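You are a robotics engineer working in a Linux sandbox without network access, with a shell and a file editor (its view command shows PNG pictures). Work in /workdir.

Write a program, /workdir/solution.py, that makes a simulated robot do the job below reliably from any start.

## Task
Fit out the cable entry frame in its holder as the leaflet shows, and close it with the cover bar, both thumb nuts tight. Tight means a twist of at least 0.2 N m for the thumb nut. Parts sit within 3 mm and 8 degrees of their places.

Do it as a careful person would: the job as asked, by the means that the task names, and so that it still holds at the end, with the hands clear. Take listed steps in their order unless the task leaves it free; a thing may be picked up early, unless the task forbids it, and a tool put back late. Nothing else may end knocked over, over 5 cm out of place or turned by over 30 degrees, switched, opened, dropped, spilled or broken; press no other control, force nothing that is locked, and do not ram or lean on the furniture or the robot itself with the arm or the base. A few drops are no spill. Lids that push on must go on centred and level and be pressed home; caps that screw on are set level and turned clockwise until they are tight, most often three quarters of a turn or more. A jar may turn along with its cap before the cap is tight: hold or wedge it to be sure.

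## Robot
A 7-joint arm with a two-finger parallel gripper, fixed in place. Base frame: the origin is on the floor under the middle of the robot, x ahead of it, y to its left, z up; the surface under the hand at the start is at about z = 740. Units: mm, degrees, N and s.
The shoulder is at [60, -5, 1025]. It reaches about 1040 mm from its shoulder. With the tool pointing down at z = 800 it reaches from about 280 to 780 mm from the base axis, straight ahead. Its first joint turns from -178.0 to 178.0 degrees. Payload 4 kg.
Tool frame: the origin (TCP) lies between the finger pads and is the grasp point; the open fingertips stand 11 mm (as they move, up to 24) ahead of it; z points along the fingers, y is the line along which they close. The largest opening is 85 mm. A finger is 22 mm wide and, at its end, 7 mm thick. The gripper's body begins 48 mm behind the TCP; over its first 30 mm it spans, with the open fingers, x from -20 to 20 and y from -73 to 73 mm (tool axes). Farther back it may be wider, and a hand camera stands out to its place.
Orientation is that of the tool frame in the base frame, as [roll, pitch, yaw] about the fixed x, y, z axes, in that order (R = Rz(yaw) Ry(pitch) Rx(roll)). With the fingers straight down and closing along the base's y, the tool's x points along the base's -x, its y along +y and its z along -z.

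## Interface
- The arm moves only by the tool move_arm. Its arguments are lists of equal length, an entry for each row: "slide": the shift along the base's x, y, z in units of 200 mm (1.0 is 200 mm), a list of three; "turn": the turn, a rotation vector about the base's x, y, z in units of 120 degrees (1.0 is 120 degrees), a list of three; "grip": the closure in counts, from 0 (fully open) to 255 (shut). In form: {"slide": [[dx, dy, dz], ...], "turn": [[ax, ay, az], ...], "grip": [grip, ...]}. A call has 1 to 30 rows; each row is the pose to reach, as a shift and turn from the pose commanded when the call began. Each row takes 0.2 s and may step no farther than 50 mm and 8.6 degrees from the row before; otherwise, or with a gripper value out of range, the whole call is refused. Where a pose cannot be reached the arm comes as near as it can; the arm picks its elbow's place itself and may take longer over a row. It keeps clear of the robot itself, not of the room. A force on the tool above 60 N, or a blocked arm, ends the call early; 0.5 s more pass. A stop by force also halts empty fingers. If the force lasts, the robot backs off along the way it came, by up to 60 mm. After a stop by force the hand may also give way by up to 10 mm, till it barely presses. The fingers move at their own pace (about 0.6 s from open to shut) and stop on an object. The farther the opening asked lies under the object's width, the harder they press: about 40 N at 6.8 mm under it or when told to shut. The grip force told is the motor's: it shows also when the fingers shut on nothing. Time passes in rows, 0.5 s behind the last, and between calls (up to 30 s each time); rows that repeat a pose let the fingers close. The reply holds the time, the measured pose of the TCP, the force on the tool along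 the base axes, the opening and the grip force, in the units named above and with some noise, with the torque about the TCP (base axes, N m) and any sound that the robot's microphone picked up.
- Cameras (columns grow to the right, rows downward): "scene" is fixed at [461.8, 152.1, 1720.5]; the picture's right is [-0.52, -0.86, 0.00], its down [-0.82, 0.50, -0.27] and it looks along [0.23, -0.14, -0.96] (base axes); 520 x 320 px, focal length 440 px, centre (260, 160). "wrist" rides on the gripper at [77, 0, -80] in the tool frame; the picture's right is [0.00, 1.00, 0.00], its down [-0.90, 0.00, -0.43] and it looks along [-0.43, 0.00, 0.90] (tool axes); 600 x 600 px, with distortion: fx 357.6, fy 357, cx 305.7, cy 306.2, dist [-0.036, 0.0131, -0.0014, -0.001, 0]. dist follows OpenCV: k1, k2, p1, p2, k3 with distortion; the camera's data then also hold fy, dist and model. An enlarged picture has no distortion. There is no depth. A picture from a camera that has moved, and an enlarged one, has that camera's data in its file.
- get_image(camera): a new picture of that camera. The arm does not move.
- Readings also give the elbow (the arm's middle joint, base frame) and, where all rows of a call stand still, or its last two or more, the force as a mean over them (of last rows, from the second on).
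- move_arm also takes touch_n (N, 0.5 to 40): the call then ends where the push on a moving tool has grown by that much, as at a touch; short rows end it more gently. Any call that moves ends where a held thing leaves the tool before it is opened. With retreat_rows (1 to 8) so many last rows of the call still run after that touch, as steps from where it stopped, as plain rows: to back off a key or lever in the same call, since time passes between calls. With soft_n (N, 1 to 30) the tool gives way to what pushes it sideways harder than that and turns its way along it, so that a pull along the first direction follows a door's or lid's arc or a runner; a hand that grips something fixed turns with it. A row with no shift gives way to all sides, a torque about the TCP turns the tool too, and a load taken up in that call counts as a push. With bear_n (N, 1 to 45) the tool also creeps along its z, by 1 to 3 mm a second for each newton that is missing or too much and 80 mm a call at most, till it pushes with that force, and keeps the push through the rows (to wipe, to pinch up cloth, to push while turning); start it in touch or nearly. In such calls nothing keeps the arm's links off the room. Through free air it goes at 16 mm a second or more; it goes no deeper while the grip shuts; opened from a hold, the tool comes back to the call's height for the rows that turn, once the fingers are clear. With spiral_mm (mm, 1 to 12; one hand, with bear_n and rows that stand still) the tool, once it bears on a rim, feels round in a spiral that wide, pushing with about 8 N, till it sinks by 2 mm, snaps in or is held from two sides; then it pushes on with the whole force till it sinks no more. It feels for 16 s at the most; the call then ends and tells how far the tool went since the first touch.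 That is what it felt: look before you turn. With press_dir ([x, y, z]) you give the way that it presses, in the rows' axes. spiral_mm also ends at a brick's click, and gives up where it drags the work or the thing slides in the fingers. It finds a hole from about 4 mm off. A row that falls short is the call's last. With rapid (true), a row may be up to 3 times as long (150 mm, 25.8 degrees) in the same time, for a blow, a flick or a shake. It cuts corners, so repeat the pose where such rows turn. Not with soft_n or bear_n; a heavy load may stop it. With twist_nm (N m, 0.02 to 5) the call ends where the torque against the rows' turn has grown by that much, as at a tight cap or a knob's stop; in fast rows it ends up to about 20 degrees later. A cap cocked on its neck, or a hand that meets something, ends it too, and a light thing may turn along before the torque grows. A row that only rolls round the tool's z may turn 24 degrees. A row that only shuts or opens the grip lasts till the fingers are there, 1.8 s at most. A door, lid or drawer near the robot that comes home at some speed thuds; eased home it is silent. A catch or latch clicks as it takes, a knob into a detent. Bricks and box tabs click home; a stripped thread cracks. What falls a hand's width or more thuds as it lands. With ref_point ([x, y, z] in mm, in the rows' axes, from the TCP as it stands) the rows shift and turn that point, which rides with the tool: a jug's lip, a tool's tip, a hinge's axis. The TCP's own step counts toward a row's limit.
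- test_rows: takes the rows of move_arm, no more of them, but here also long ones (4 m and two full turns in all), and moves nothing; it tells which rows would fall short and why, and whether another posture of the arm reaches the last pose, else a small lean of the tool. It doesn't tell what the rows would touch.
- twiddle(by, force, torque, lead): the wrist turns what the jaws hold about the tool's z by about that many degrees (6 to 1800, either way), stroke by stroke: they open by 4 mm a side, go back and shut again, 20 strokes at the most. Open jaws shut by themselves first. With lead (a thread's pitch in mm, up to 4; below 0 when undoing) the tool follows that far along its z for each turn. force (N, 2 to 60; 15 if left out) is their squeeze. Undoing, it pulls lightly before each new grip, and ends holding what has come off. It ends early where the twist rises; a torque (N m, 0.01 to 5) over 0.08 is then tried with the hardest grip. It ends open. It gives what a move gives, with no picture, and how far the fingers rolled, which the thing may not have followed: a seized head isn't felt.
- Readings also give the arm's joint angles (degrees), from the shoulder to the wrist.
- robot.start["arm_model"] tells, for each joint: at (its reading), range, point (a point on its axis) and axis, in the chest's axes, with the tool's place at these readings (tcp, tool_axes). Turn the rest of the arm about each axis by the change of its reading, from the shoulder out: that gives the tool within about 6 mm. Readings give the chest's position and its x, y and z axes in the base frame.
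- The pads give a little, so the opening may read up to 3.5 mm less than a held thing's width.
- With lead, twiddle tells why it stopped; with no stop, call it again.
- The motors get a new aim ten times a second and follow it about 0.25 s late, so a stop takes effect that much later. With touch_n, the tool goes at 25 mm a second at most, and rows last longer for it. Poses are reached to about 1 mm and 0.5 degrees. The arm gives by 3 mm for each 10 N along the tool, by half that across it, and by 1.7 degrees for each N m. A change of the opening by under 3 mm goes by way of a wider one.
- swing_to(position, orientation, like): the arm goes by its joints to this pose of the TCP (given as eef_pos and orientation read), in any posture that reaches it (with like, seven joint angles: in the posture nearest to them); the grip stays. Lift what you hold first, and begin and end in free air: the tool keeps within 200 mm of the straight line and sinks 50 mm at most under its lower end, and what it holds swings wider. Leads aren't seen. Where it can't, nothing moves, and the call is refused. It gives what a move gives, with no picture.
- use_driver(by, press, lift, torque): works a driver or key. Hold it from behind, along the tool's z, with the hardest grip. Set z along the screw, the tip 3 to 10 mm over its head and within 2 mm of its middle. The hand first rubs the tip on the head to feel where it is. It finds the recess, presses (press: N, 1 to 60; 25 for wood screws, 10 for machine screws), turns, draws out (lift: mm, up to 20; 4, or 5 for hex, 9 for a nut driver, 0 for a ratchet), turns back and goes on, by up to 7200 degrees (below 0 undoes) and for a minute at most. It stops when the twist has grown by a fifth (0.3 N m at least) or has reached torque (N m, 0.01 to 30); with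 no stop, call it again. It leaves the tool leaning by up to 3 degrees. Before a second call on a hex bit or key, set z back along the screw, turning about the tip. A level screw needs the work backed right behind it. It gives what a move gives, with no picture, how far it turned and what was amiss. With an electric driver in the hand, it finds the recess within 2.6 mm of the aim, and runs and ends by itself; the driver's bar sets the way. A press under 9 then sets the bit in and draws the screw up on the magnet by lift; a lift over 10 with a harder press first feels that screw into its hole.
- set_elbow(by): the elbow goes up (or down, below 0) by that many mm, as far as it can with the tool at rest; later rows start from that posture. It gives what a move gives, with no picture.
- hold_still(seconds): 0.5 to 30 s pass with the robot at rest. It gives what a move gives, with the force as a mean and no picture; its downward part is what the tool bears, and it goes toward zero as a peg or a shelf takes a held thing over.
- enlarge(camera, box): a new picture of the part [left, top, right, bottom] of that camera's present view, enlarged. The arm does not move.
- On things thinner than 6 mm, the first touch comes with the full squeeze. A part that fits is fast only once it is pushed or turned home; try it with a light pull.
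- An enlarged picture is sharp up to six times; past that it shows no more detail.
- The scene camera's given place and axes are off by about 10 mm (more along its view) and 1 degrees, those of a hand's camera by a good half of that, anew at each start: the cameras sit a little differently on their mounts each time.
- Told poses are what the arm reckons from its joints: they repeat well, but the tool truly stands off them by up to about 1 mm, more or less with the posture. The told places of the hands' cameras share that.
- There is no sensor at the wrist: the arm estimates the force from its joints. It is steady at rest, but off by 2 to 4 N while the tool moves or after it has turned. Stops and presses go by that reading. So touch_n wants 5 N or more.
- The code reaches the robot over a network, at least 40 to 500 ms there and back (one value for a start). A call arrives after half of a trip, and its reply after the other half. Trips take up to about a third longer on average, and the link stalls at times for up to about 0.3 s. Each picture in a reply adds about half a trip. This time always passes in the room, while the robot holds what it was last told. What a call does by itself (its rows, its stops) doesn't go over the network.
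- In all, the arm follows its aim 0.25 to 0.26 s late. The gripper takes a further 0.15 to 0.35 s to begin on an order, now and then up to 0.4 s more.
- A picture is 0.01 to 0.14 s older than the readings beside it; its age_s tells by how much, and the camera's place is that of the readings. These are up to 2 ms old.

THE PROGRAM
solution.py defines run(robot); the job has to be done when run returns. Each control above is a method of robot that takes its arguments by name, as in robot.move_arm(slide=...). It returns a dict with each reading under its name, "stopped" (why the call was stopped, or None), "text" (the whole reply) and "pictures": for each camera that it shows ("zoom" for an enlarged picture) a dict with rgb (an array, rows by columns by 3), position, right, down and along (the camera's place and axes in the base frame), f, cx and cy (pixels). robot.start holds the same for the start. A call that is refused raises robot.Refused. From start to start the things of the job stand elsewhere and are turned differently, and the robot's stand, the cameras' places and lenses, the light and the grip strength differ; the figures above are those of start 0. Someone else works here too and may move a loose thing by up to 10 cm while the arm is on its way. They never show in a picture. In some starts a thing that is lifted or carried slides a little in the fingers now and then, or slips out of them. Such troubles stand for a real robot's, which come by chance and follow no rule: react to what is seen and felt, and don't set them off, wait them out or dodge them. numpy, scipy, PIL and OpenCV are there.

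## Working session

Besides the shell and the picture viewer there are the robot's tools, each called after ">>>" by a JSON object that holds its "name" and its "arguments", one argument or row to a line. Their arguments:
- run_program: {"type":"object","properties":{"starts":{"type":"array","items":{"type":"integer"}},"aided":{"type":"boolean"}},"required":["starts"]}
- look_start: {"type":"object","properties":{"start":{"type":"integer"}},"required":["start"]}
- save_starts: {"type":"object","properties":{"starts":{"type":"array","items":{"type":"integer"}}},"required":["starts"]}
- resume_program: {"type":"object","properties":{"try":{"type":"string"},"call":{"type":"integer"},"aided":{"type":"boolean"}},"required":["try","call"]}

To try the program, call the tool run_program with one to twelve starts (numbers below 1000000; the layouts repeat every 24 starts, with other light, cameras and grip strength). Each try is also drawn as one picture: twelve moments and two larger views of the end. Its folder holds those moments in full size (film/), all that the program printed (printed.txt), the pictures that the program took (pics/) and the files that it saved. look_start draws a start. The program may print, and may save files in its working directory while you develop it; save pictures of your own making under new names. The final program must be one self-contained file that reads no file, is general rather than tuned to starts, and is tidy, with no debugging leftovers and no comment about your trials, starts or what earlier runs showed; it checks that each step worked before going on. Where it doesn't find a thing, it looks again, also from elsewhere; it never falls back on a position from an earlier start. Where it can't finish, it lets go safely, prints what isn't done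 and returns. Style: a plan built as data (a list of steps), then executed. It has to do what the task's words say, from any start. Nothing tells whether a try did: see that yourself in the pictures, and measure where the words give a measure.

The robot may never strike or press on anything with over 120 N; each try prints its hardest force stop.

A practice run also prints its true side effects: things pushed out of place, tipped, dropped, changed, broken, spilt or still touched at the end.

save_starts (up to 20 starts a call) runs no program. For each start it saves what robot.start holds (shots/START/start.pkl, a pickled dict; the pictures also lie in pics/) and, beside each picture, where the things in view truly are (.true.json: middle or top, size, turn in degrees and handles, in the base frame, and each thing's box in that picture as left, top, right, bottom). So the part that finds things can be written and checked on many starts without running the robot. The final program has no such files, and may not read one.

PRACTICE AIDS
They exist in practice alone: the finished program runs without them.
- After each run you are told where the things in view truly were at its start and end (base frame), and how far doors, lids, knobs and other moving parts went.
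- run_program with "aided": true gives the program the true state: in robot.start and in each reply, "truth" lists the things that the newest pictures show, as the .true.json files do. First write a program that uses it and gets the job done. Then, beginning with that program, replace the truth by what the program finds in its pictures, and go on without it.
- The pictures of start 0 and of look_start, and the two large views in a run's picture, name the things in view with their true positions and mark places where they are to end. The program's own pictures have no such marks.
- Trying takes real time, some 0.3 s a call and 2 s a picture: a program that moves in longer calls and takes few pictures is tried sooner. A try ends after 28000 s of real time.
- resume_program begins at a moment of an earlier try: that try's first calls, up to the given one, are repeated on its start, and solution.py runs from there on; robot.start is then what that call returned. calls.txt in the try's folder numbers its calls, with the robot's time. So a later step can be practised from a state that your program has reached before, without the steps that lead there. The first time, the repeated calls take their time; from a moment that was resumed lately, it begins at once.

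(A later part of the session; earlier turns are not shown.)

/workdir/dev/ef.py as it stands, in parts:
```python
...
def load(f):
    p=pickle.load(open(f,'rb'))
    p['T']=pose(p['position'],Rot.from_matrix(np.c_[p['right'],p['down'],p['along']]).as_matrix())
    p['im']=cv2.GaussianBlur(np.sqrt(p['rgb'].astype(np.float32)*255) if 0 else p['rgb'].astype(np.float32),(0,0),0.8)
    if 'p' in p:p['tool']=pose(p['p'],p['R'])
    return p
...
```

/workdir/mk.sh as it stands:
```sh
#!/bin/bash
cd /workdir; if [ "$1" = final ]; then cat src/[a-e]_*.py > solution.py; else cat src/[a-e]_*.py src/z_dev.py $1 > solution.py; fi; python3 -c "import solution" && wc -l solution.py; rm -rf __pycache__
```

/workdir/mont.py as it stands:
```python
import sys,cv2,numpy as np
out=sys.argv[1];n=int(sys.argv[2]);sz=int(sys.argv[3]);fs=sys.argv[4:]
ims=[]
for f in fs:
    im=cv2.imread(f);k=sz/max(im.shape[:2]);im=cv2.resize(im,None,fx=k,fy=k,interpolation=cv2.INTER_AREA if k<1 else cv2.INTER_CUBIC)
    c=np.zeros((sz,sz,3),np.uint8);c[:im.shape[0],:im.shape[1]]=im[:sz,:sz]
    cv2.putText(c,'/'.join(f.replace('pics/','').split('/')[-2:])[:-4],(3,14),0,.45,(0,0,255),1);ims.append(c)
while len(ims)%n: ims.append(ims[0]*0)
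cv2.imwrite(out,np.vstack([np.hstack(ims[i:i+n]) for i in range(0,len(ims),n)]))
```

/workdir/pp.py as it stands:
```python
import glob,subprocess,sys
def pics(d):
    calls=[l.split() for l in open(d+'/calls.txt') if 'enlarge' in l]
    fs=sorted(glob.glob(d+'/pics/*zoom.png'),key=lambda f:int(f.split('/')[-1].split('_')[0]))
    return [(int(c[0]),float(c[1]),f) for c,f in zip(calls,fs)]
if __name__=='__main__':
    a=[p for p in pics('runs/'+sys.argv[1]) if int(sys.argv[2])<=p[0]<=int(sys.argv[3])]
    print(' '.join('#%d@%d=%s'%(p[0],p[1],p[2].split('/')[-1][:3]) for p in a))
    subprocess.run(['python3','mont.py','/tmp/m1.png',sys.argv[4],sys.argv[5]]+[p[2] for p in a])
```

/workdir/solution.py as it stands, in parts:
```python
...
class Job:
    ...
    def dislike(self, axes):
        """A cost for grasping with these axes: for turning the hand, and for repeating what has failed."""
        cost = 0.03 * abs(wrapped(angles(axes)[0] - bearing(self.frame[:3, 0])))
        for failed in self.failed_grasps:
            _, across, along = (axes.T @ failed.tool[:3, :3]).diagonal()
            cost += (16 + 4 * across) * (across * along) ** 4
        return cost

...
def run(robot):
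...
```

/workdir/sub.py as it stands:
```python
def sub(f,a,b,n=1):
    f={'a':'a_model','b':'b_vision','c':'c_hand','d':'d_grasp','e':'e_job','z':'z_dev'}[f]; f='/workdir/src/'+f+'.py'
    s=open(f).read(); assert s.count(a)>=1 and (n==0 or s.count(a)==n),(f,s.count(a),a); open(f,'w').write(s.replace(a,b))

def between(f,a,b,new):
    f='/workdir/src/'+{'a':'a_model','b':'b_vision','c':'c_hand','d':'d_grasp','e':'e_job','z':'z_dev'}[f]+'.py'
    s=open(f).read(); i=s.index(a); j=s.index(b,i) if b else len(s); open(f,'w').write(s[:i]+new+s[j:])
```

>>> {"name": "run_program", "arguments": {
  "starts": [2412,4801,4803,4805,4807,4809,4811,4813,4815,4817,4819,4821],
  "aided": false
}}

```text
start 2412: the program ran to its end; ended at 879 s after 268 calls; force stops 0; side effects: none; picture: runs/037_start2412/film.png
truly, at the start (base frame, mm): large grey grommet middle [615.0, 172.0, 761.0], turned -83.0 degrees; large blue grommet middle [573.0, -70.0, 761.0], turned -86.0 degrees; small green grommet middle [594.0, 242.0, 750.0], turned -82.0 degrees; small red grommet middle [639.0, -104.0, 750.0], turned -101.0 degrees; cover bar middle [823.0, 150.0, 761.0], turned -91.0 degrees; thumb nut middle [699.0, -133.0, 755.0], turned -85.0 degrees; thumb nut middle [704.0, -189.0, 755.0], turned -85.0 degrees; nut board middle [702.0, -161.0, 748.0], turned -85.0 degrees; entry frame middle [690.0, 50.0, 790.0], turned -90.0 degrees
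truly, at the end (base frame, mm): large grey grommet middle [690.0, 89.0, 785.0], turned -90.0 degrees; large blue grommet middle [690.0, 19.0, 785.0], turned -90.0 degrees; small green grommet middle [690.0, 54.0, 774.0], turned -90.0 degrees; small red grommet middle [690.0, 54.0, 795.0], turned 90.0 degrees; cover bar middle [690.0, 50.0, 811.0], turned -90.0 degrees; thumb nut middle [690.0, 116.0, 824.0], turned -109.0 degrees; thumb nut middle [690.0, -16.0, 824.0], turned -108.0 degrees; entry frame middle [690.0, 50.0, 790.0], turned -90.0 degrees; nut board middle [702.0, -161.0, 748.0], turned -85.0 degrees
fit the red grommet: the small red grommet is not in the fingers
fit the cover bar: the cover bar needs another grasp
The frame is fitted out and closed, and both thumb nuts are tight.

start 4801: the program ran to its end; ended at 1044 s after 310 calls; force stops 0; side effects: none; picture: runs/037_start4801/film.png
truly, at the start (base frame, mm): large grey grommet middle [542.0, 95.0, 761.0], turned -118.0 degrees; large blue grommet middle [554.0, -4.0, 761.0], turned -61.0 degrees; small green grommet middle [698.0, 198.0, 750.0], turned -85.0 degrees; small red grommet middle [592.0, -212.0, 750.0], turned -77.0 degrees; cover bar middle [835.0, 280.0, 761.0], turned -60.0 degrees; thumb nut middle [749.0, -135.0, 755.0], turned -97.0 degrees; thumb nut middle [742.0, -191.0, 755.0], turned -97.0 degrees; entry frame middle [690.0, 50.0, 790.0], turned -90.0 degrees
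truly, at the end (base frame, mm): large grey grommet middle [690.0, 89.0, 785.0], turned -90.0 degrees; large blue grommet middle [690.0, 19.0, 785.0], turned -90.0 degrees; small green grommet middle [690.0, 54.0, 774.0], turned -90.0 degrees; small red grommet middle [690.0, 54.0, 795.0], turned -90.0 degrees; cover bar middle [690.0, 50.0, 811.0], turned -90.0 degrees; thumb nut middle [690.0, 116.0, 824.0], turned -131.0 degrees; thumb nut middle [690.0, -16.0, 824.0], turned -124.0 degrees; entry frame middle [690.0, 50.0, 790.0], turned -90.0 degrees
fit the cover bar: the cover bar needs another grasp
fit the cover bar: the cover bar is not in the fingers
The frame is fitted out and closed, and both thumb nuts are tight.

start 4803: the program ran to its end; ended at 888 s after 261 calls; force stops 0; side effects: none; picture: runs/037_start4803/film.png
truly, at the start (base frame, mm): large grey grommet middle [595.0, 123.0, 761.0], turned -100.0 degrees; large blue grommet middle [555.0, -16.0, 761.0], turned -95.0 degrees; small green grommet middle [558.0, 302.0, 750.0], turned -103.0 degrees; small red grommet middle [616.0, -195.0, 750.0], turned -89.0 degrees; cover bar middle [782.0, 281.0, 761.0], turned -74.0 degrees; thumb nut middle [699.0, -152.0, 755.0], turned -66.0 degrees; thumb nut middle [722.0, -203.0, 755.0], turned -66.0 degrees; entry frame middle [690.0, 50.0, 790.0], turned -90.0 degrees
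truly, at the end (base frame, mm): large grey grommet middle [689.0, 89.0, 785.0], turned -90.0 degrees; large blue grommet middle [689.0, 19.0, 785.0], turned -90.0 degrees; small green grommet middle [689.0, 54.0, 774.0], turned -90.0 degrees; small red grommet middle [689.0, 54.0, 795.0], turned -90.0 degrees; cover bar middle [689.0, 50.0, 811.0], turned -90.0 degrees; thumb nut middle [690.0, -16.0, 824.0], turned -94.0 degrees; thumb nut middle [690.0, 116.0, 824.0], turned -85.0 degrees; entry frame middle [690.0, 50.0, 790.0], turned -90.0 degrees
fit the cover bar: the cover bar needs another grasp
The frame is fitted out and closed, and both thumb nuts are tight.

start 4805: the program ran to its end; ended at 868 s after 242 calls; force stops 0; side effects: none; picture: runs/037_start4805/film.png
truly, at the start (base frame, mm): large grey grommet middle [590.0, 188.0, 761.0], turned -85.0 degrees; large blue grommet middle [563.0, 15.0, 761.0], turned -111.0 degrees; small green grommet middle [659.0, 247.0, 750.0], turned -96.0 degrees; small red grommet middle [556.0, -192.0, 750.0], turned -91.0 degrees; cover bar middle [748.0, 278.0, 761.0], turned -116.0 degrees; thumb nut middle [743.0, -131.0, 755.0], turned -116.0 degrees; thumb nut middle [718.0, -181.0, 755.0], turned -116.0 degrees; entry frame middle [690.0, 50.0, 790.0], turned -90.0 degrees; nut board middle [730.0, -156.0, 748.0], turned -116.0 degrees; bar rest middle [748.0, 278.0, 748.0], turned -116.0 degrees
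truly, at the end (base frame, mm): large grey grommet middle [690.0, 88.0, 785.0], turned -90.0 degrees; large blue grommet middle [691.0, 19.0, 785.0], turned -90.0 degrees; small green grommet middle [690.0, 54.0, 774.0], turned -89.0 degrees; small red grommet middle [690.0, 54.0, 795.0], turned -90.0 degrees; cover bar middle [690.0, 50.0, 811.0], turned -90.0 degrees; thumb nut middle [690.0, 116.0, 824.0], turned -150.0 degrees; thumb nut middle [690.0, -16.0, 824.0], turned -140.0 degrees; entry frame middle [690.0, 50.0, 790.0], turned -90.0 degrees
The frame is fitted out and closed, and both thumb nuts are tight.

start 4807: the program ran to its end; ended at 862 s after 251 calls; force stops 0; side effects: none; picture: runs/037_start4807/film.png
truly, at the start (base frame, mm): large grey grommet middle [535.0, 134.0, 761.0], turned -127.0 degrees; large blue grommet middle [541.0, -90.0, 761.0], turned -101.0 degrees; small green grommet middle [627.0, 343.0, 750.0], turned -97.0 degrees; small red grommet middle [617.0, -145.0, 750.0], turned -121.0 degrees; cover bar middle [730.0, 243.0, 761.0], turned -101.0 degrees; thumb nut middle [753.0, -100.0, 755.0], turned -79.0 degrees; thumb nut middle [763.0, -155.0, 755.0], turned -79.0 degrees; entry frame middle [690.0, 50.0, 790.0], turned -90.0 degrees; nut board middle [758.0, -127.0, 748.0], turned -79.0 degrees
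truly, at the end (base frame, mm): large grey grommet middle [690.0, 89.0, 785.0], turned -90.0 degrees; large blue grommet middle [690.0, 19.0, 785.0], turned -90.0 degrees; small green grommet middle [690.0, 53.0, 774.0], turned -90.0 degrees; small red grommet middle [690.0, 53.0, 795.0], turned -90.0 degrees; cover bar middle [690.0, 51.0, 811.0], turned -90.0 degrees; thumb nut middle [690.0, 116.0, 824.0], turned -104.0 degrees; thumb nut middle [690.0, -16.0, 824.0], turned -110.0 degrees; entry frame middle [690.0, 50.0, 790.0], turned -90.0 degrees; bar rest middle [730.0, 243.0, 748.0], turned -101.0 degrees; nut board middle [758.0, -127.0, 748.0], turned -79.0 degrees
The frame is fitted out and closed, and both thumb nuts are tight.

start 4809: the program ran to its end; ended at 1058 s after 319 calls; force stops 0; side effects: none; picture: runs/037_start4809/film.png
truly, at the start (base frame, mm): large grey grommet middle [612.0, 134.0, 761.0], turned -124.0 degrees; large blue grommet middle [587.0, -59.0, 761.0], turned -94.0 degrees; small green grommet middle [623.0, 306.0, 750.0], turned -118.0 degrees; small red grommet middle [583.0, -155.0, 750.0], turned -102.0 degrees; cover bar middle [731.0, 237.0, 761.0], turned -71.0 degrees; thumb nut middle [756.0, -115.0, 755.0], turned -96.0 degrees; thumb nut middle [751.0, -171.0, 755.0], turned -96.0 degrees
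truly, at the end (base frame, mm): large grey grommet middle [690.0, 89.0, 785.0], turned -90.0 degrees; large blue grommet middle [690.0, 19.0, 785.0], turned -90.0 degrees; small green grommet middle [690.0, 54.0, 774.0], turned -90.0 degrees; small red grommet middle [690.0, 53.0, 795.0], turned 90.0 degrees; cover bar middle [690.0, 49.0, 811.0], turned -90.0 degrees; thumb nut middle [690.0, -16.0, 824.0], turned -36.0 degrees; thumb nut middle [690.0, 116.0, 824.0], turned -123.0 degrees; entry frame middle [690.0, 50.0, 790.0], turned -90.0 degrees; bar rest middle [731.0, 237.0, 748.0], turned -71.0 degrees
fit the red grommet: the small red grommet is not in the fingers
put on the second thumb nut: the thumb nut is not in the fingers
put on the second thumb nut: the thumb nut needs another grasp
put on the second thumb nut: the thumb nut needs another grasp
The frame is fitted out and closed, and both thumb nuts are tight.

start 4811: the program ran to its end; ended at 849 s after 235 calls; force stops 0; side effects: none; picture: runs/037_start4811/film.png
truly, at the start (base frame, mm): large grey grommet middle [559.0, 162.0, 761.0], turned -124.0 degrees; large blue grommet middle [580.0, -32.0, 761.0], turned -127.0 degrees; small green grommet middle [622.0, 275.0, 750.0], turned -107.0 degrees; small red grommet middle [553.0, -206.0, 750.0], turned -71.0 degrees; cover bar middle [764.0, 194.0, 761.0], turned -73.0 degrees; thumb nut middle [789.0, -7.0, 755.0], turned -88.0 degrees; thumb nut middle [791.0, -63.0, 755.0], turned -88.0 degrees; entry frame middle [690.0, 50.0, 790.0], turned -90.0 degrees
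truly, at the end (base frame, mm): large grey grommet middle [689.0, 89.0, 785.0], turned -90.0 degrees; large blue grommet middle [690.0, 19.0, 785.0], turned -90.0 degrees; small red grommet middle [690.0, 54.0, 795.0], turned -90.0 degrees; cover bar middle [690.0, 49.0, 811.0], turned -90.0 degrees; thumb nut middle [690.0, -16.0, 824.0], turned -146.0 degrees; thumb nut middle [690.0, 116.0, 824.0], turned -143.0 degrees; entry frame middle [690.0, 50.0, 790.0], turned -90.0 degrees; nut board middle [790.0, -35.0, 748.0], turned -88.0 degrees; bar rest middle [764.0, 194.0, 748.0], turned -73.0 degrees
The frame is fitted out and closed, and both thumb nuts are tight.

start 4813: the program ran to its end; ended at 820 s after 240 calls; force stops 0; side effects: none; picture: runs/037_start4813/film.png
truly, at the start (base frame, mm): large grey grommet middle [683.0, 243.0, 761.0], turned -112.0 degrees; large blue grommet middle [562.0, -20.0, 761.0], turned -81.0 degrees; small green grommet middle [585.0, 191.0, 750.0], turned -97.0 degrees; small red grommet middle [524.0, -171.0, 750.0], turned -94.0 degrees; cover bar middle [779.0, 265.0, 761.0], turned -91.0 degrees; thumb nut middle [731.0, -144.0, 755.0], turned -69.0 degrees; thumb nut middle [751.0, -196.0, 755.0], turned -69.0 degrees
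truly, at the end (base frame, mm): large grey grommet middle [690.0, 90.0, 785.0], turned -90.0 degrees; large blue grommet middle [690.0, 20.0, 785.0], turned -90.0 degrees; small green grommet middle [690.0, 54.0, 774.0], turned -90.0 degrees; small red grommet middle [690.0, 54.0, 795.0], turned -90.0 degrees; cover bar middle [691.0, 50.0, 811.0], turned -90.0 degrees; thumb nut middle [690.0, 116.0, 824.0], turned -97.0 degrees; thumb nut middle [690.0, -16.0, 824.0], turned -102.0 degrees; entry frame middle [690.0, 50.0, 790.0], turned -90.0 degrees
The frame is fitted out and closed, and both thumb nuts are tight.

start 4815: the program ran to its end; ended at 857 s after 238 calls; force stops 0; side effects: none; picture: runs/037_start4815/film.png
truly, at the start (base frame, mm): large grey grommet middle [594.0, 209.0, 761.0], turned -85.0 degrees; large blue grommet middle [646.0, -140.0, 761.0], turned -84.0 degrees; small green grommet middle [552.0, 322.0, 750.0], turned -105.0 degrees; small red grommet middle [556.0, -198.0, 750.0], turned -68.0 degrees; cover bar middle [751.0, 218.0, 761.0], turned -62.0 degrees; thumb nut middle [717.0, -174.0, 755.0], turned -53.0 degrees; thumb nut middle [751.0, -219.0, 755.0], turned -53.0 degrees
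truly, at the end (base frame, mm): large grey grommet middle [690.0, 89.0, 785.0], turned -90.0 degrees; large blue grommet middle [690.0, 19.0, 785.0], turned -90.0 degrees; small green grommet middle [690.0, 55.0, 774.0], turned -90.0 degrees; small red grommet middle [690.0, 55.0, 795.0], turned -90.0 degrees; cover bar middle [690.0, 49.0, 811.0], turned -90.0 degrees; thumb nut middle [690.0, 116.0, 824.0], turned -76.0 degrees; thumb nut middle [690.0, -16.0, 824.0], turned -107.0 degrees; entry frame middle [690.0, 50.0, 790.0], turned -90.0 degrees; bar rest middle [751.0, 218.0, 748.0], turned -62.0 degrees
The frame is fitted out and closed, and both thumb nuts are tight.

start 4817: the program ran to its end; ended at 902 s after 243 calls; force stops 0; side effects: none; picture: runs/037_start4817/film.png
truly, at the start (base frame, mm): large grey grommet middle [525.0, 157.0, 761.0], turned -73.0 degrees; large blue grommet middle [572.0, -48.0, 761.0], turned -62.0 degrees; small green grommet middle [576.0, 302.0, 750.0], turned -71.0 degrees; small red grommet middle [607.0, -143.0, 750.0], turned -113.0 degrees; cover bar middle [711.0, 280.0, 761.0], turned -111.0 degrees; thumb nut middle [752.0, -113.0, 755.0], turned -107.0 degrees; thumb nut middle [736.0, -167.0, 755.0], turned -107.0 degrees; bar rest middle [711.0, 280.0, 748.0], turned -111.0 degrees
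truly, at the end (base frame, mm): large grey grommet middle [690.0, 89.0, 785.0], turned -90.0 degrees; large blue grommet middle [690.0, 19.0, 785.0], turned -90.0 degrees; small green grommet middle [690.0, 54.0, 774.0], turned -90.0 degrees; small red grommet middle [690.0, 54.0, 795.0], turned -90.0 degrees; cover bar middle [690.0, 50.0, 811.0], turned -90.0 degrees; thumb nut middle [690.0, -16.0, 824.0], turned -132.0 degrees; thumb nut middle [690.0, 116.0, 824.0], turned -135.0 degrees; entry frame middle [690.0, 50.0, 790.0], turned -90.0 degrees
The frame is fitted out and closed, and both thumb nuts are tight.

start 4819: the program ran to its end; ended at 997 s after 307 calls; force stops 0; side effects: none; picture: runs/037_start4819/film.png
truly, at the start (base frame, mm): large grey grommet middle [582.0, 155.0, 761.0], turned -80.0 degrees; large blue grommet middle [616.0, -119.0, 761.0], turned -90.0 degrees; small green grommet middle [573.0, 238.0, 750.0], turned -72.0 degrees; small red grommet middle [531.0, -104.0, 750.0], turned -57.0 degrees; cover bar middle [799.0, 301.0, 761.0], turned -85.0 degrees; thumb nut middle [746.0, -168.0, 755.0], turned -99.0 degrees; thumb nut middle [737.0, -224.0, 755.0], turned -99.0 degrees; entry frame middle [690.0, 50.0, 790.0], turned -90.0 degrees
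truly, at the end (base frame, mm): large grey grommet middle [690.0, 88.0, 785.0], turned -90.0 degrees; large blue grommet middle [690.0, 19.0, 785.0], turned -90.0 degrees; small green grommet middle [690.0, 54.0, 774.0], turned -90.0 degrees; small red grommet middle [690.0, 54.0, 795.0], turned -90.0 degrees; cover bar middle [690.0, 50.0, 811.0], turned -90.0 degrees; thumb nut middle [690.0, -16.0, 824.0], turned -132.0 degrees; thumb nut middle [690.0, 116.0, 824.0], turned -125.0 degrees; entry frame middle [690.0, 50.0, 790.0], turned -90.0 degrees
fit the green grommet: the small green grommet is not where it was seen, or the hand can't get there
fit the red grommet: the small red grommet is not in the fingers
fit the red grommet: the small red grommet is not in the fingers
fit the red grommet: the small red grommet needs another grasp
The frame is fitted out and closed, and both thumb nuts are tight.

start 4821: the program ran to its end; ended at 819 s after 239 calls; force stops 0; side effects: none; picture: runs/037_start4821/film.png
truly, at the start (base frame, mm): large grey grommet middle [529.0, 145.0, 761.0], turned -62.0 degrees; large blue grommet middle [522.0, -74.0, 761.0], turned -66.0 degrees; small green grommet middle [657.0, 337.0, 750.0], turned -59.0 degrees; small red grommet middle [664.0, -173.0, 750.0], turned -92.0 degrees; cover bar middle [763.0, 234.0, 761.0], turned -94.0 degrees; thumb nut middle [759.0, -110.0, 755.0], turned -114.0 degrees; thumb nut middle [736.0, -161.0, 755.0], turned -114.0 degrees; entry frame middle [690.0, 50.0, 790.0], turned -90.0 degrees; nut board middle [747.0, -136.0, 748.0], turned -114.0 degrees
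truly, at the end (base frame, mm): large grey grommet middle [690.0, 89.0, 785.0], turned -90.0 degrees; large blue grommet middle [690.0, 19.0, 785.0], turned -90.0 degrees; small green grommet middle [690.0, 54.0, 774.0], turned -90.0 degrees; small red grommet middle [690.0, 54.0, 795.0], turned -90.0 degrees; cover bar middle [690.0, 50.0, 811.0], turned -90.0 degrees; thumb nut middle [690.0, -16.0, 824.0], turned -149.0 degrees; thumb nut middle [690.0, 116.0, 824.0], turned -141.0 degrees; entry frame middle [690.0, 50.0, 790.0], turned -90.0 degrees; nut board middle [747.0, -136.0, 748.0], turned -114.0 degrees
The frame is fitted out and closed, and both thumb nuts are tight.
```

```bash
cd /workdir && python3 - <<'E'
import glob,json,subprocess
from pp import pics
fs=[]
for d in sorted(glob.glob('runs/037_*')):
    c=[f for _,_,f in pics(d) if (lambda j: j['f']<800 and j['along'][0]>.5 and j['along'][1]<-.2 and j['position'][2]<1050)(json.load(open(f[:-3]+'json')))]
    fs.append(c[-1])
subprocess.run(['python3','mont.py','/tmp/m1.png','4','340']+fs)
E
rm -rf __pycache__; cmp solution.py runs/037_start4821/solution.py && echo "solution.py is the tried one"; grep -c -i "truth\|open(\|pickle\|imwrite" solution.py
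```

```text
solution.py is the tried one
0
```

View /tmp/m1.png

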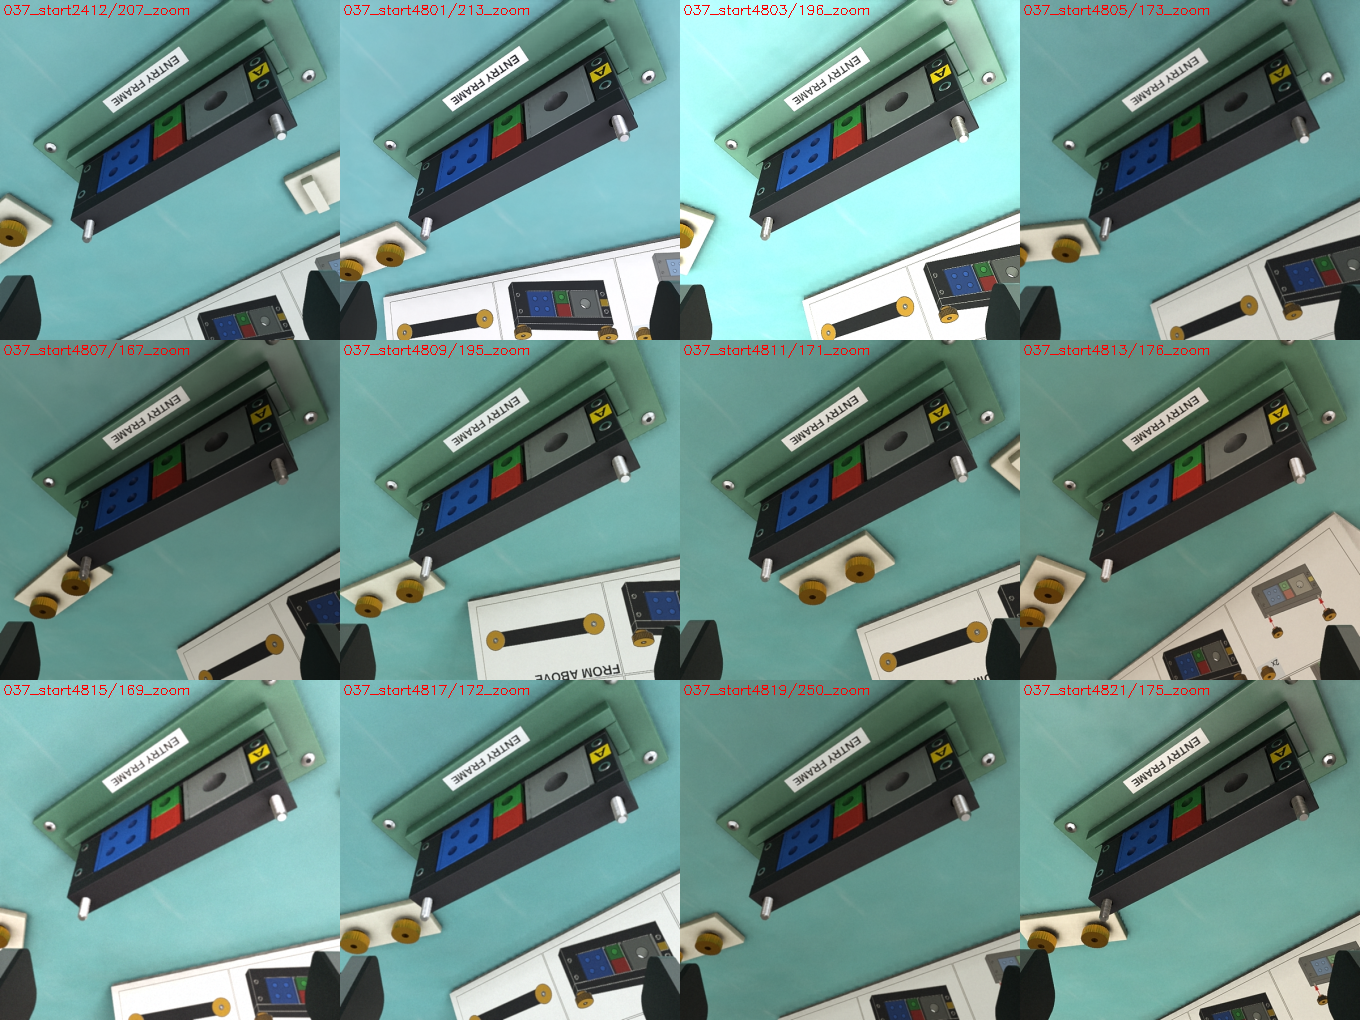

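View /workdir/runs/037_start4809/film.png

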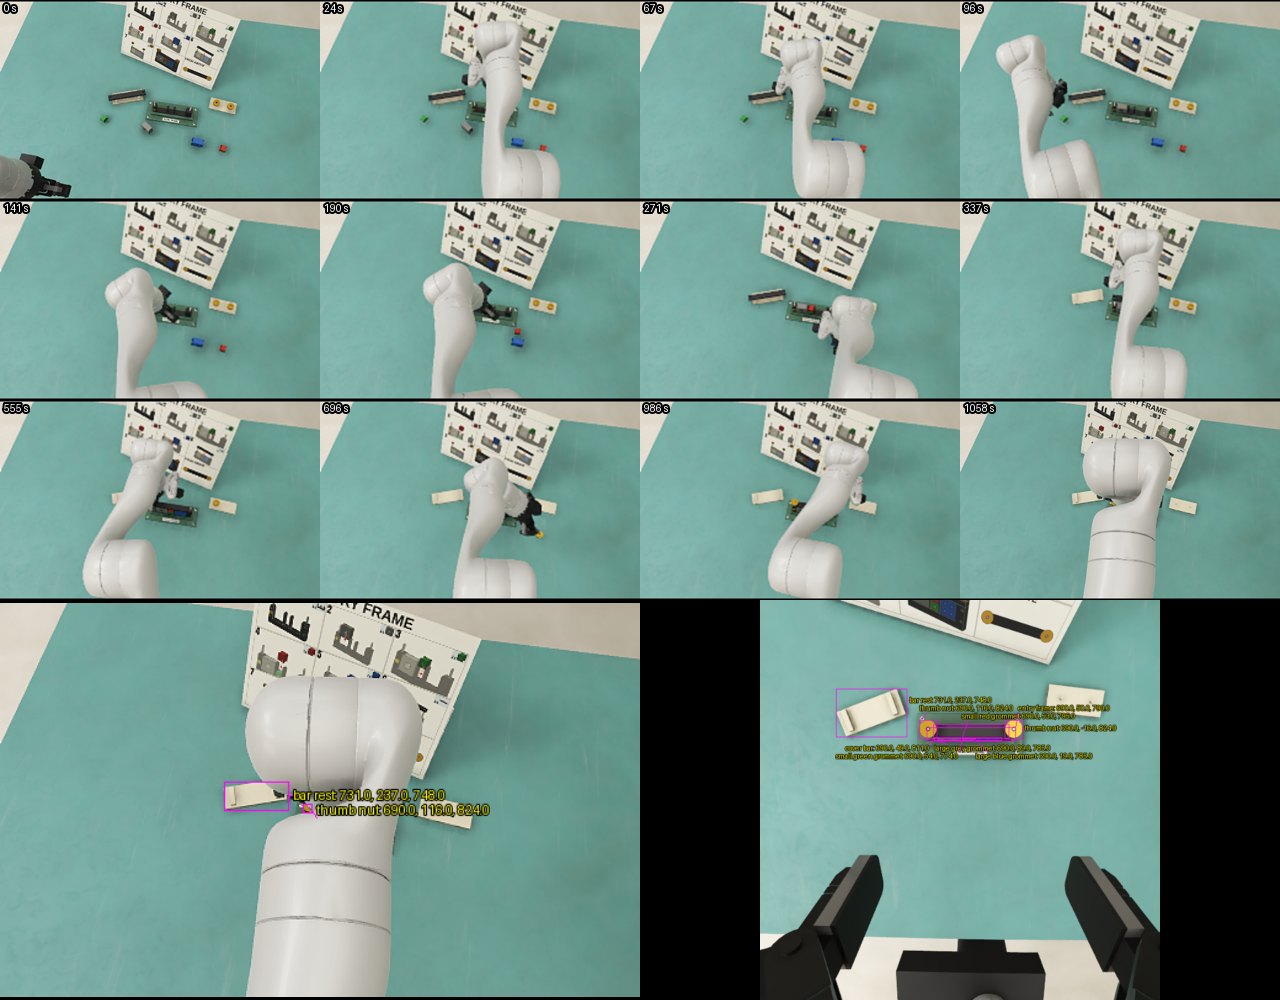

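>>> {"name": "run_program", "arguments": {
  "starts": [7200,7202,7204,7206,7208,7210,7214,7216,7218,7220,7222,7223],
  "aided": false
}}

```text
start 7200: the program ran to its end; ended at 909 s after 254 calls; force stops 0; side effects: none; picture: runs/038_start7200/film.png
truly, at the start (base frame, mm): large grey grommet middle [526.0, 192.0, 761.0], turned -128.0 degrees; large blue grommet middle [507.0, -55.0, 761.0], turned -56.0 degrees; small green grommet middle [671.0, 231.0, 750.0], turned -65.0 degrees; small red grommet middle [590.0, -186.0, 750.0], turned -72.0 degrees; cover bar middle [761.0, 258.0, 761.0], turned -61.0 degrees; thumb nut middle [754.0, -101.0, 755.0], turned -106.0 degrees; thumb nut middle [739.0, -155.0, 755.0], turned -106.0 degrees
truly, at the end (base frame, mm): large grey grommet middle [689.0, 88.0, 785.0], turned -90.0 degrees; large blue grommet middle [690.0, 19.0, 785.0], turned -90.0 degrees; small green grommet middle [690.0, 53.0, 774.0], turned -90.0 degrees; small red grommet middle [690.0, 53.0, 795.0], turned 90.0 degrees; cover bar middle [690.0, 49.0, 811.0], turned -90.0 degrees; thumb nut middle [690.0, 116.0, 824.0], turned -137.0 degrees; thumb nut middle [690.0, -16.0, 824.0], turned -138.0 degrees; entry frame middle [690.0, 50.0, 790.0], turned -90.0 degrees; nut board middle [746.0, -128.0, 748.0], turned -106.0 degrees
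fit the red grommet: the small red grommet is not where it was seen, or the hand can't get there
The frame is fitted out and closed, and both thumb nuts are tight.

start 7202: the program ran to its end; ended at 864 s after 238 calls; force stops 0; side effects: none; picture: runs/038_start7202/film.png
truly, at the start (base frame, mm): large grey grommet middle [527.0, 126.0, 761.0], turned -80.0 degrees; large blue grommet middle [641.0, -116.0, 761.0], turned -121.0 degrees; small green grommet middle [729.0, 187.0, 750.0], turned -123.0 degrees; small red grommet middle [507.0, -154.0, 750.0], turned -97.0 degrees; cover bar middle [726.0, 304.0, 761.0], turned -58.0 degrees; thumb nut middle [780.0, -150.0, 755.0], turned -120.0 degrees; thumb nut middle [752.0, -198.0, 755.0], turned -120.0 degrees; entry frame middle [690.0, 50.0, 790.0], turned -90.0 degrees
truly, at the end (base frame, mm): large grey grommet middle [690.0, 89.0, 785.0], turned -90.0 degrees; large blue grommet middle [690.0, 19.0, 785.0], turned -90.0 degrees; small green grommet middle [690.0, 54.0, 774.0], turned -90.0 degrees; small red grommet middle [690.0, 54.0, 795.0], turned -90.0 degrees; cover bar middle [690.0, 50.0, 811.0], turned -90.0 degrees; thumb nut middle [690.0, -16.0, 824.0], turned 179.0 degrees; thumb nut middle [690.0, 116.0, 824.0], turned -143.0 degrees; entry frame middle [690.0, 50.0, 790.0], turned -90.0 degrees
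The frame is fitted out and closed, and both thumb nuts are tight.

start 7204: the program ran to its end; ended at 879 s after 247 calls; force stops 0; side effects: none; picture: runs/038_start7204/film.png
truly, at the start (base frame, mm): large grey grommet middle [644.0, 222.0, 761.0], turned -126.0 degrees; large blue grommet middle [657.0, -139.0, 761.0], turned -104.0 degrees; small green grommet middle [604.0, 308.0, 750.0], turned -58.0 degrees; small red grommet middle [611.0, -130.0, 750.0], turned -63.0 degrees; cover bar middle [769.0, 279.0, 761.0], turned -102.0 degrees; thumb nut middle [761.0, -160.0, 755.0], turned -121.0 degrees; thumb nut middle [733.0, -208.0, 755.0], turned -121.0 degrees; entry frame middle [690.0, 50.0, 790.0], turned -90.0 degrees
truly, at the end (base frame, mm): large grey grommet middle [690.0, 89.0, 785.0], turned -90.0 degrees; large blue grommet middle [690.0, 19.0, 785.0], turned -90.0 degrees; small green grommet middle [690.0, 54.0, 774.0], turned -90.0 degrees; small red grommet middle [690.0, 54.0, 795.0], turned -90.0 degrees; cover bar middle [690.0, 50.0, 811.0], turned -90.0 degrees; thumb nut middle [690.0, 116.0, 824.0], turned -154.0 degrees; thumb nut middle [690.0, -16.0, 824.0], turned -149.0 degrees; entry frame middle [690.0, 50.0, 790.0], turned -90.0 degrees
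The frame is fitted out and closed, and both thumb nuts are tight.

start 7206: the program ran to its end; ended at 788 s after 234 calls; force stops 0; side effects: none; picture: runs/038_start7206/film.png
truly, at the start (base frame, mm): large grey grommet middle [600.0, 184.0, 761.0], turned -98.0 degrees; large blue grommet middle [599.0, -112.0, 761.0], turned -108.0 degrees; small green grommet middle [601.0, 336.0, 750.0], turned -116.0 degrees; small red grommet middle [551.0, -125.0, 750.0], turned -73.0 degrees; cover bar middle [803.0, 180.0, 761.0], turned -121.0 degrees; thumb nut middle [733.0, -158.0, 755.0], turned -80.0 degrees; thumb nut middle [743.0, -213.0, 755.0], turned -80.0 degrees
truly, at the end (base frame, mm): large grey grommet middle [690.0, 89.0, 785.0], turned -90.0 degrees; large blue grommet middle [690.0, 19.0, 785.0], turned -90.0 degrees; small green grommet middle [690.0, 54.0, 774.0], turned -90.0 degrees; small red grommet middle [690.0, 54.0, 795.0], turned -91.0 degrees; cover bar middle [690.0, 50.0, 811.0], turned -90.0 degrees; thumb nut middle [690.0, -16.0, 824.0], turned -109.0 degrees; thumb nut middle [690.0, 116.0, 824.0], turned -106.0 degrees; entry frame middle [690.0, 50.0, 790.0], turned -90.0 degrees
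The frame is fitted out and closed, and both thumb nuts are tight.

start 7208: the program ran to its end; ended at 1023 s after 283 calls; force stops 0; side effects: none; picture: runs/038_start7208/film.png
truly, at the start (base frame, mm): large grey grommet middle [574.0, 120.0, 761.0], turned -85.0 degrees; large blue grommet middle [766.0, -30.0, 761.0], turned -114.0 degrees; small green grommet middle [563.0, 284.0, 750.0], turned -124.0 degrees; small red grommet middle [519.0, -75.0, 750.0], turned -106.0 degrees; cover bar middle [750.0, 290.0, 761.0], turned -95.0 degrees; thumb nut middle [709.0, -155.0, 755.0], turned -58.0 degrees; thumb nut middle [738.0, -202.0, 755.0], turned -58.0 degrees; entry frame middle [690.0, 50.0, 790.0], turned -90.0 degrees
truly, at the end (base frame, mm): large grey grommet middle [690.0, 89.0, 785.0], turned -90.0 degrees; large blue grommet middle [690.0, 19.0, 785.0], turned -90.0 degrees; small green grommet middle [690.0, 54.0, 774.0], turned -90.0 degrees; small red grommet middle [690.0, 54.0, 795.0], turned -90.0 degrees; cover bar middle [690.0, 50.0, 811.0], turned -90.0 degrees; thumb nut middle [690.0, 116.0, 824.0], turned -80.0 degrees; thumb nut middle [690.0, -16.0, 824.0], turned -81.0 degrees; entry frame middle [690.0, 50.0, 790.0], turned -90.0 degrees
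fit the grey grommet: the large grey grommet is not in the fingers
fit the green grommet: the small green grommet is not in the fingers
The frame is fitted out and closed, and both thumb nuts are tight.

start 7210: the program ran to its end; ended at 867 s after 261 calls; force stops 0; side effects: none; picture: runs/038_start7210/film.png
truly, at the start (base frame, mm): large grey grommet middle [611.0, 95.0, 761.0], turned -76.0 degrees; large blue grommet middle [509.0, -47.0, 761.0], turned -74.0 degrees; small green grommet middle [535.0, 226.0, 750.0], turned -78.0 degrees; small red grommet middle [671.0, -138.0, 750.0], turned -122.0 degrees; cover bar middle [697.0, 243.0, 761.0], turned -91.0 degrees; thumb nut middle [754.0, -155.0, 755.0], turned -60.0 degrees; thumb nut middle [783.0, -203.0, 755.0], turned -60.0 degrees; entry frame middle [690.0, 50.0, 790.0], turned -90.0 degrees
truly, at the end (base frame, mm): large grey grommet middle [690.0, 89.0, 785.0], turned -90.0 degrees; large blue grommet middle [690.0, 19.0, 785.0], turned -90.0 degrees; small green grommet middle [690.0, 54.0, 774.0], turned -90.0 degrees; small red grommet middle [690.0, 54.0, 795.0], turned -90.0 degrees; cover bar middle [690.0, 50.0, 811.0], turned -90.0 degrees; thumb nut middle [690.0, 116.0, 824.0], turned -85.0 degrees; thumb nut middle [690.0, -16.0, 824.0], turned 3.0 degrees; entry frame middle [690.0, 50.0, 790.0], turned -90.0 degrees; bar rest middle [697.0, 243.0, 748.0], turned -91.0 degrees
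The frame is fitted out and closed, and both thumb nuts are tight.

start 7214: the program ran to its end; ended at 1035 s after 299 calls; force stops 0; side effects: none; picture: runs/038_start7214/film.png
truly, at the start (base frame, mm): large grey grommet middle [602.0, 80.0, 761.0], turned -94.0 degrees; large blue grommet middle [570.0, -119.0, 761.0], turned -114.0 degrees; small green grommet middle [687.0, 282.0, 750.0], turned -86.0 degrees; small red grommet middle [669.0, -231.0, 750.0], turned -122.0 degrees; cover bar middle [773.0, 250.0, 761.0], turned -76.0 degrees; thumb nut middle [787.0, -42.0, 755.0], turned -95.0 degrees; thumb nut middle [782.0, -98.0, 755.0], turned -95.0 degrees
truly, at the end (base frame, mm): large grey grommet middle [690.0, 88.0, 785.0], turned -90.0 degrees; large blue grommet middle [690.0, 19.0, 785.0], turned -90.0 degrees; small green grommet middle [690.0, 54.0, 774.0], turned -90.0 degrees; small red grommet middle [690.0, 54.0, 795.0], turned -90.0 degrees; cover bar middle [690.0, 49.0, 811.0], turned -90.0 degrees; thumb nut middle [690.0, 116.0, 824.0], turned -153.0 degrees; thumb nut middle [690.0, -16.0, 824.0], turned -166.0 degrees; entry frame middle [690.0, 50.0, 790.0], turned -90.0 degrees; nut board middle [785.0, -70.0, 748.0], turned -95.0 degrees
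fit the green grommet: the small green grommet is not in the fingers
The frame is fitted out and closed, and both thumb nuts are tight.

start 7216: the program ran to its end; ended at 1013 s after 317 calls; force stops 0; side effects: none; picture: runs/038_start7216/film.png
truly, at the start (base frame, mm): large grey grommet middle [708.0, 201.0, 761.0], turned -94.0 degrees; large blue grommet middle [598.0, 6.0, 761.0], turned -69.0 degrees; small green grommet middle [644.0, 337.0, 750.0], turned -67.0 degrees; small red grommet middle [609.0, -189.0, 750.0], turned -130.0 degrees; cover bar middle [832.0, 207.0, 761.0], turned -127.0 degrees; thumb nut middle [733.0, -120.0, 755.0], turned -119.0 degrees; thumb nut middle [706.0, -169.0, 755.0], turned -119.0 degrees; entry frame middle [690.0, 50.0, 790.0], turned -90.0 degrees
truly, at the end (base frame, mm): large grey grommet middle [689.0, 89.0, 785.0], turned -90.0 degrees; large blue grommet middle [690.0, 18.0, 785.0], turned -90.0 degrees; small green grommet middle [690.0, 54.0, 774.0], turned -90.0 degrees; small red grommet middle [689.0, 54.0, 795.0], turned 90.0 degrees; cover bar middle [690.0, 49.0, 811.0], turned -90.0 degrees; thumb nut middle [690.0, -16.0, 824.0], turned -135.0 degrees; thumb nut middle [690.0, 116.0, 824.0], turned -144.0 degrees; entry frame middle [690.0, 50.0, 790.0], turned -90.0 degrees; nut board middle [720.0, -144.0, 748.0], turned -119.0 degrees
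fit the red grommet: the small red grommet is not where it was seen, or the hand can't get there
fit the blue grommet: the large blue grommet is not in the fingers
fit the cover bar: the cover bar needs another grasp
fit the cover bar: the cover bar is not in the fingers
The frame is fitted out and closed, and both thumb nuts are tight.

start 7218: the program ran to its end; ended at 923 s after 274 calls; force stops 0; side effects: none; picture: runs/038_start7218/film.png
truly, at the start (base frame, mm): large grey grommet middle [512.0, 184.0, 761.0], turned -121.0 degrees; large blue grommet middle [592.0, -88.0, 761.0], turned -79.0 degrees; small green grommet middle [637.0, 305.0, 750.0], turned -72.0 degrees; small red grommet middle [628.0, -176.0, 750.0], turned -114.0 degrees; cover bar middle [738.0, 304.0, 761.0], turned -54.0 degrees; thumb nut middle [715.0, -179.0, 755.0], turned -99.0 degrees; thumb nut middle [707.0, -234.0, 755.0], turned -99.0 degrees; entry frame middle [690.0, 50.0, 790.0], turned -90.0 degrees
truly, at the end (base frame, mm): large grey grommet middle [690.0, 88.0, 785.0], turned -90.0 degrees; large blue grommet middle [690.0, 19.0, 785.0], turned -90.0 degrees; small green grommet middle [690.0, 54.0, 774.0], turned -90.0 degrees; small red grommet middle [690.0, 54.0, 795.0], turned -91.0 degrees; cover bar middle [691.0, 49.0, 811.0], turned -90.0 degrees; thumb nut middle [690.0, -16.0, 824.0], turned -126.0 degrees; thumb nut middle [690.0, 116.0, 824.0], turned -128.0 degrees; entry frame middle [690.0, 50.0, 790.0], turned -90.0 degrees
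The frame is fitted out and closed, and both thumb nuts are tight.

start 7220: the program ran to its end; ended at 859 s after 255 calls; force stops 0; side effects: none; picture: runs/038_start7220/film.png
truly, at the start (base frame, mm): large grey grommet middle [636.0, 230.0, 761.0], turned -92.0 degrees; large blue grommet middle [546.0, 4.0, 761.0], turned -124.0 degrees; small green grommet middle [588.0, 213.0, 750.0], turned -120.0 degrees; small red grommet middle [609.0, -227.0, 750.0], turned -62.0 degrees; cover bar middle [720.0, 236.0, 761.0], turned -85.0 degrees; thumb nut middle [754.0, -121.0, 755.0], turned -109.0 degrees; thumb nut middle [736.0, -174.0, 755.0], turned -109.0 degrees; entry frame middle [690.0, 50.0, 790.0], turned -90.0 degrees; bar rest middle [720.0, 236.0, 748.0], turned -85.0 degrees
truly, at the end (base frame, mm): large grey grommet middle [690.0, 89.0, 785.0], turned -90.0 degrees; large blue grommet middle [690.0, 19.0, 785.0], turned -90.0 degrees; small green grommet middle [690.0, 54.0, 774.0], turned -90.0 degrees; small red grommet middle [690.0, 54.0, 795.0], turned -90.0 degrees; cover bar middle [690.0, 49.0, 811.0], turned -90.0 degrees; thumb nut middle [690.0, -16.0, 824.0], turned -140.0 degrees; thumb nut middle [690.0, 116.0, 824.0], turned -139.0 degrees; entry frame middle [690.0, 50.0, 790.0], turned -90.0 degrees; bar rest middle [720.0, 236.0, 748.0], turned -85.0 degrees
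fit the green grommet: the small green grommet is not in the fingers
The frame is fitted out and closed, and both thumb nuts are tight.

start 7222: the program ran to its end; ended at 996 s after 268 calls; force stops 0; side effects: none; picture: runs/038_start7222/film.png
truly, at the start (base frame, mm): large grey grommet middle [567.0, 117.0, 761.0], turned -116.0 degrees; large blue grommet middle [652.0, -129.0, 761.0], turned -62.0 degrees; small green grommet middle [704.0, 230.0, 750.0], turned -115.0 degrees; small red grommet middle [589.0, -95.0, 750.0], turned -100.0 degrees; cover bar middle [809.0, 247.0, 761.0], turned -117.0 degrees; thumb nut middle [758.0, -105.0, 755.0], turned -110.0 degrees; thumb nut middle [739.0, -158.0, 755.0], turned -110.0 degrees; entry frame middle [690.0, 50.0, 790.0], turned -90.0 degrees
truly, at the end (base frame, mm): large grey grommet middle [689.0, 88.0, 785.0], turned -90.0 degrees; large blue grommet middle [690.0, 19.0, 785.0], turned -90.0 degrees; small green grommet middle [690.0, 54.0, 774.0], turned -90.0 degrees; small red grommet middle [690.0, 54.0, 795.0], turned -90.0 degrees; cover bar middle [691.0, 50.0, 811.0], turned -90.0 degrees; thumb nut middle [690.0, -16.0, 824.0], turned -137.0 degrees; thumb nut middle [690.0, 116.0, 824.0], turned -131.0 degrees; entry frame middle [690.0, 50.0, 790.0], turned -90.0 degrees; nut board middle [748.0, -131.0, 748.0], turned -110.0 degrees
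The frame is fitted out and closed, and both thumb nuts are tight.

start 7223: the program ran to its end; ended at 875 s after 234 calls; force stops 0; side effects: none; picture: runs/038_start7223/film.png
truly, at the start (base frame, mm): large grey grommet middle [543.0, 108.0, 761.0], turned -120.0 degrees; large blue grommet middle [515.0, -23.0, 761.0], turned -105.0 degrees; small green grommet middle [575.0, 320.0, 750.0], turned -125.0 degrees; small red grommet middle [519.0, -197.0, 750.0], turned -108.0 degrees; cover bar middle [790.0, 276.0, 761.0], turned -83.0 degrees; thumb nut middle [720.0, -117.0, 755.0], turned -80.0 degrees; thumb nut middle [731.0, -172.0, 755.0], turned -80.0 degrees; nut board middle [725.0, -144.0, 748.0], turned -80.0 degrees
truly, at the end (base frame, mm): large grey grommet middle [690.0, 89.0, 785.0], turned -90.0 degrees; large blue grommet middle [690.0, 19.0, 785.0], turned -90.0 degrees; small green grommet middle [690.0, 54.0, 774.0], turned -90.0 degrees; small red grommet middle [690.0, 54.0, 795.0], turned -90.0 degrees; cover bar middle [690.0, 49.0, 811.0], turned -90.0 degrees; thumb nut middle [690.0, 116.0, 824.0], turned -111.0 degrees; thumb nut middle [690.0, -16.0, 824.0], turned -106.0 degrees; entry frame middle [690.0, 50.0, 790.0], turned -90.0 degrees; nut board middle [725.0, -144.0, 748.0], turned -80.0 degrees
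The frame is fitted out and closed, and both thumb nuts are tight.
```

```bash
cd /workdir && python3 - <<'E'
import glob,json,subprocess
from pp import pics
fs=[]
for s in (7200,7216):
    P=pics('runs/038_start%d'%s)
    sv=[i for i,p in enumerate(P) if (lambda j:j['f']<420 and j['position'][2]>1150)(json.load(open(p[2][:-3]+'json')))]
    fs+=[p[2] for p in P[sv[3]:sv[3]+6]]
    print(s,[(p[0],[round(v,1) for v in json.load(open(p[2][:-3]+'json'))['right']]) for p in P[sv[3]:sv[3]+6]])
subprocess.run(['python3','mont.py','/tmp/m1.png','6','250']+fs)
E
rm -rf __pycache__
```

```text
7200 [(68, [0.0, -1.0, 0.0]), (69, [0.0, -1.0, 0.0]), (72, [0.9, 0.3, 0.0]), (77, [0.0, -1.0, 0.0]), (78, [0.0, -1.0, 0.0]), (82, [-0.9, -0.4, 0.0])]
7216 [(64, [0.0, -1.0, -0.0]), (65, [0.0, -1.0, -0.0]), (68, [0.8, -0.6, -0.0]), (73, [0.0, -1.0, 0.0]), (74, [0.0, -1.0, 0.0]), (78, [-0.4, 0.9, -0.0])]
```

View /tmp/m1.png

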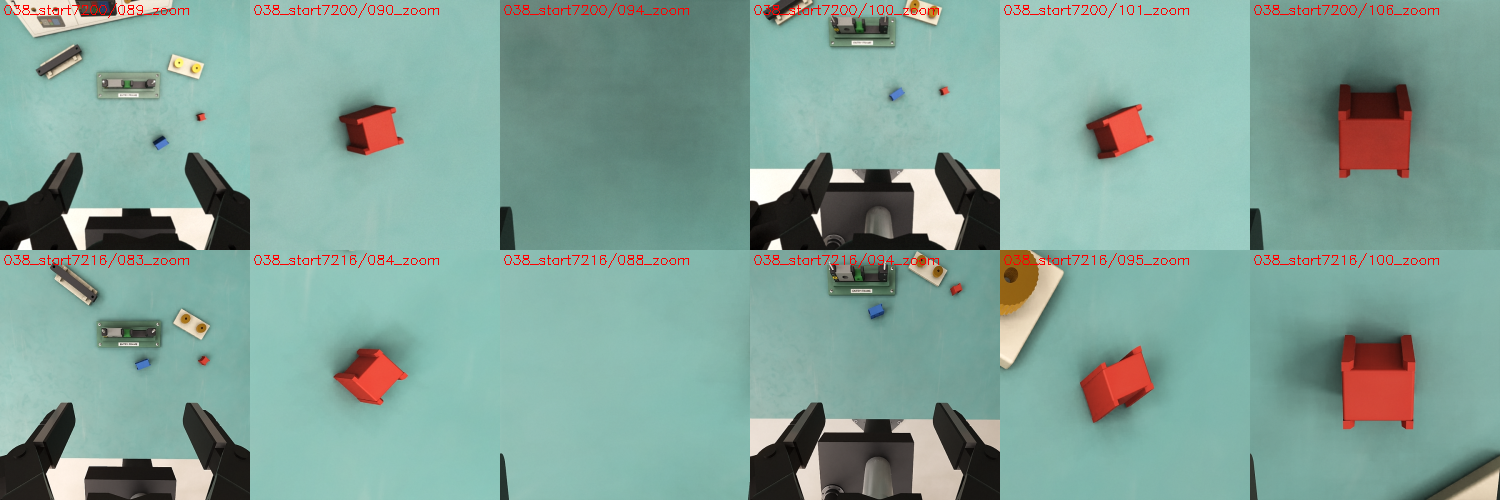

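```bash
cd /workdir && python3 - <<'E'
from sub import *
sub('e','        for failed in self.failed_grasps:\n','        for failed in self.failed_grasps[1:]:  # a single failure may be chance\n')
E
./mk.sh final && diff runs/038_start7200/solution.py solution.py; cp -r src src_v7
```

```text
1389 solution.py
1116c1116
<         for failed in self.failed_grasps:
---
>         for failed in self.failed_grasps[1:]:  # a single failure may be chance
```

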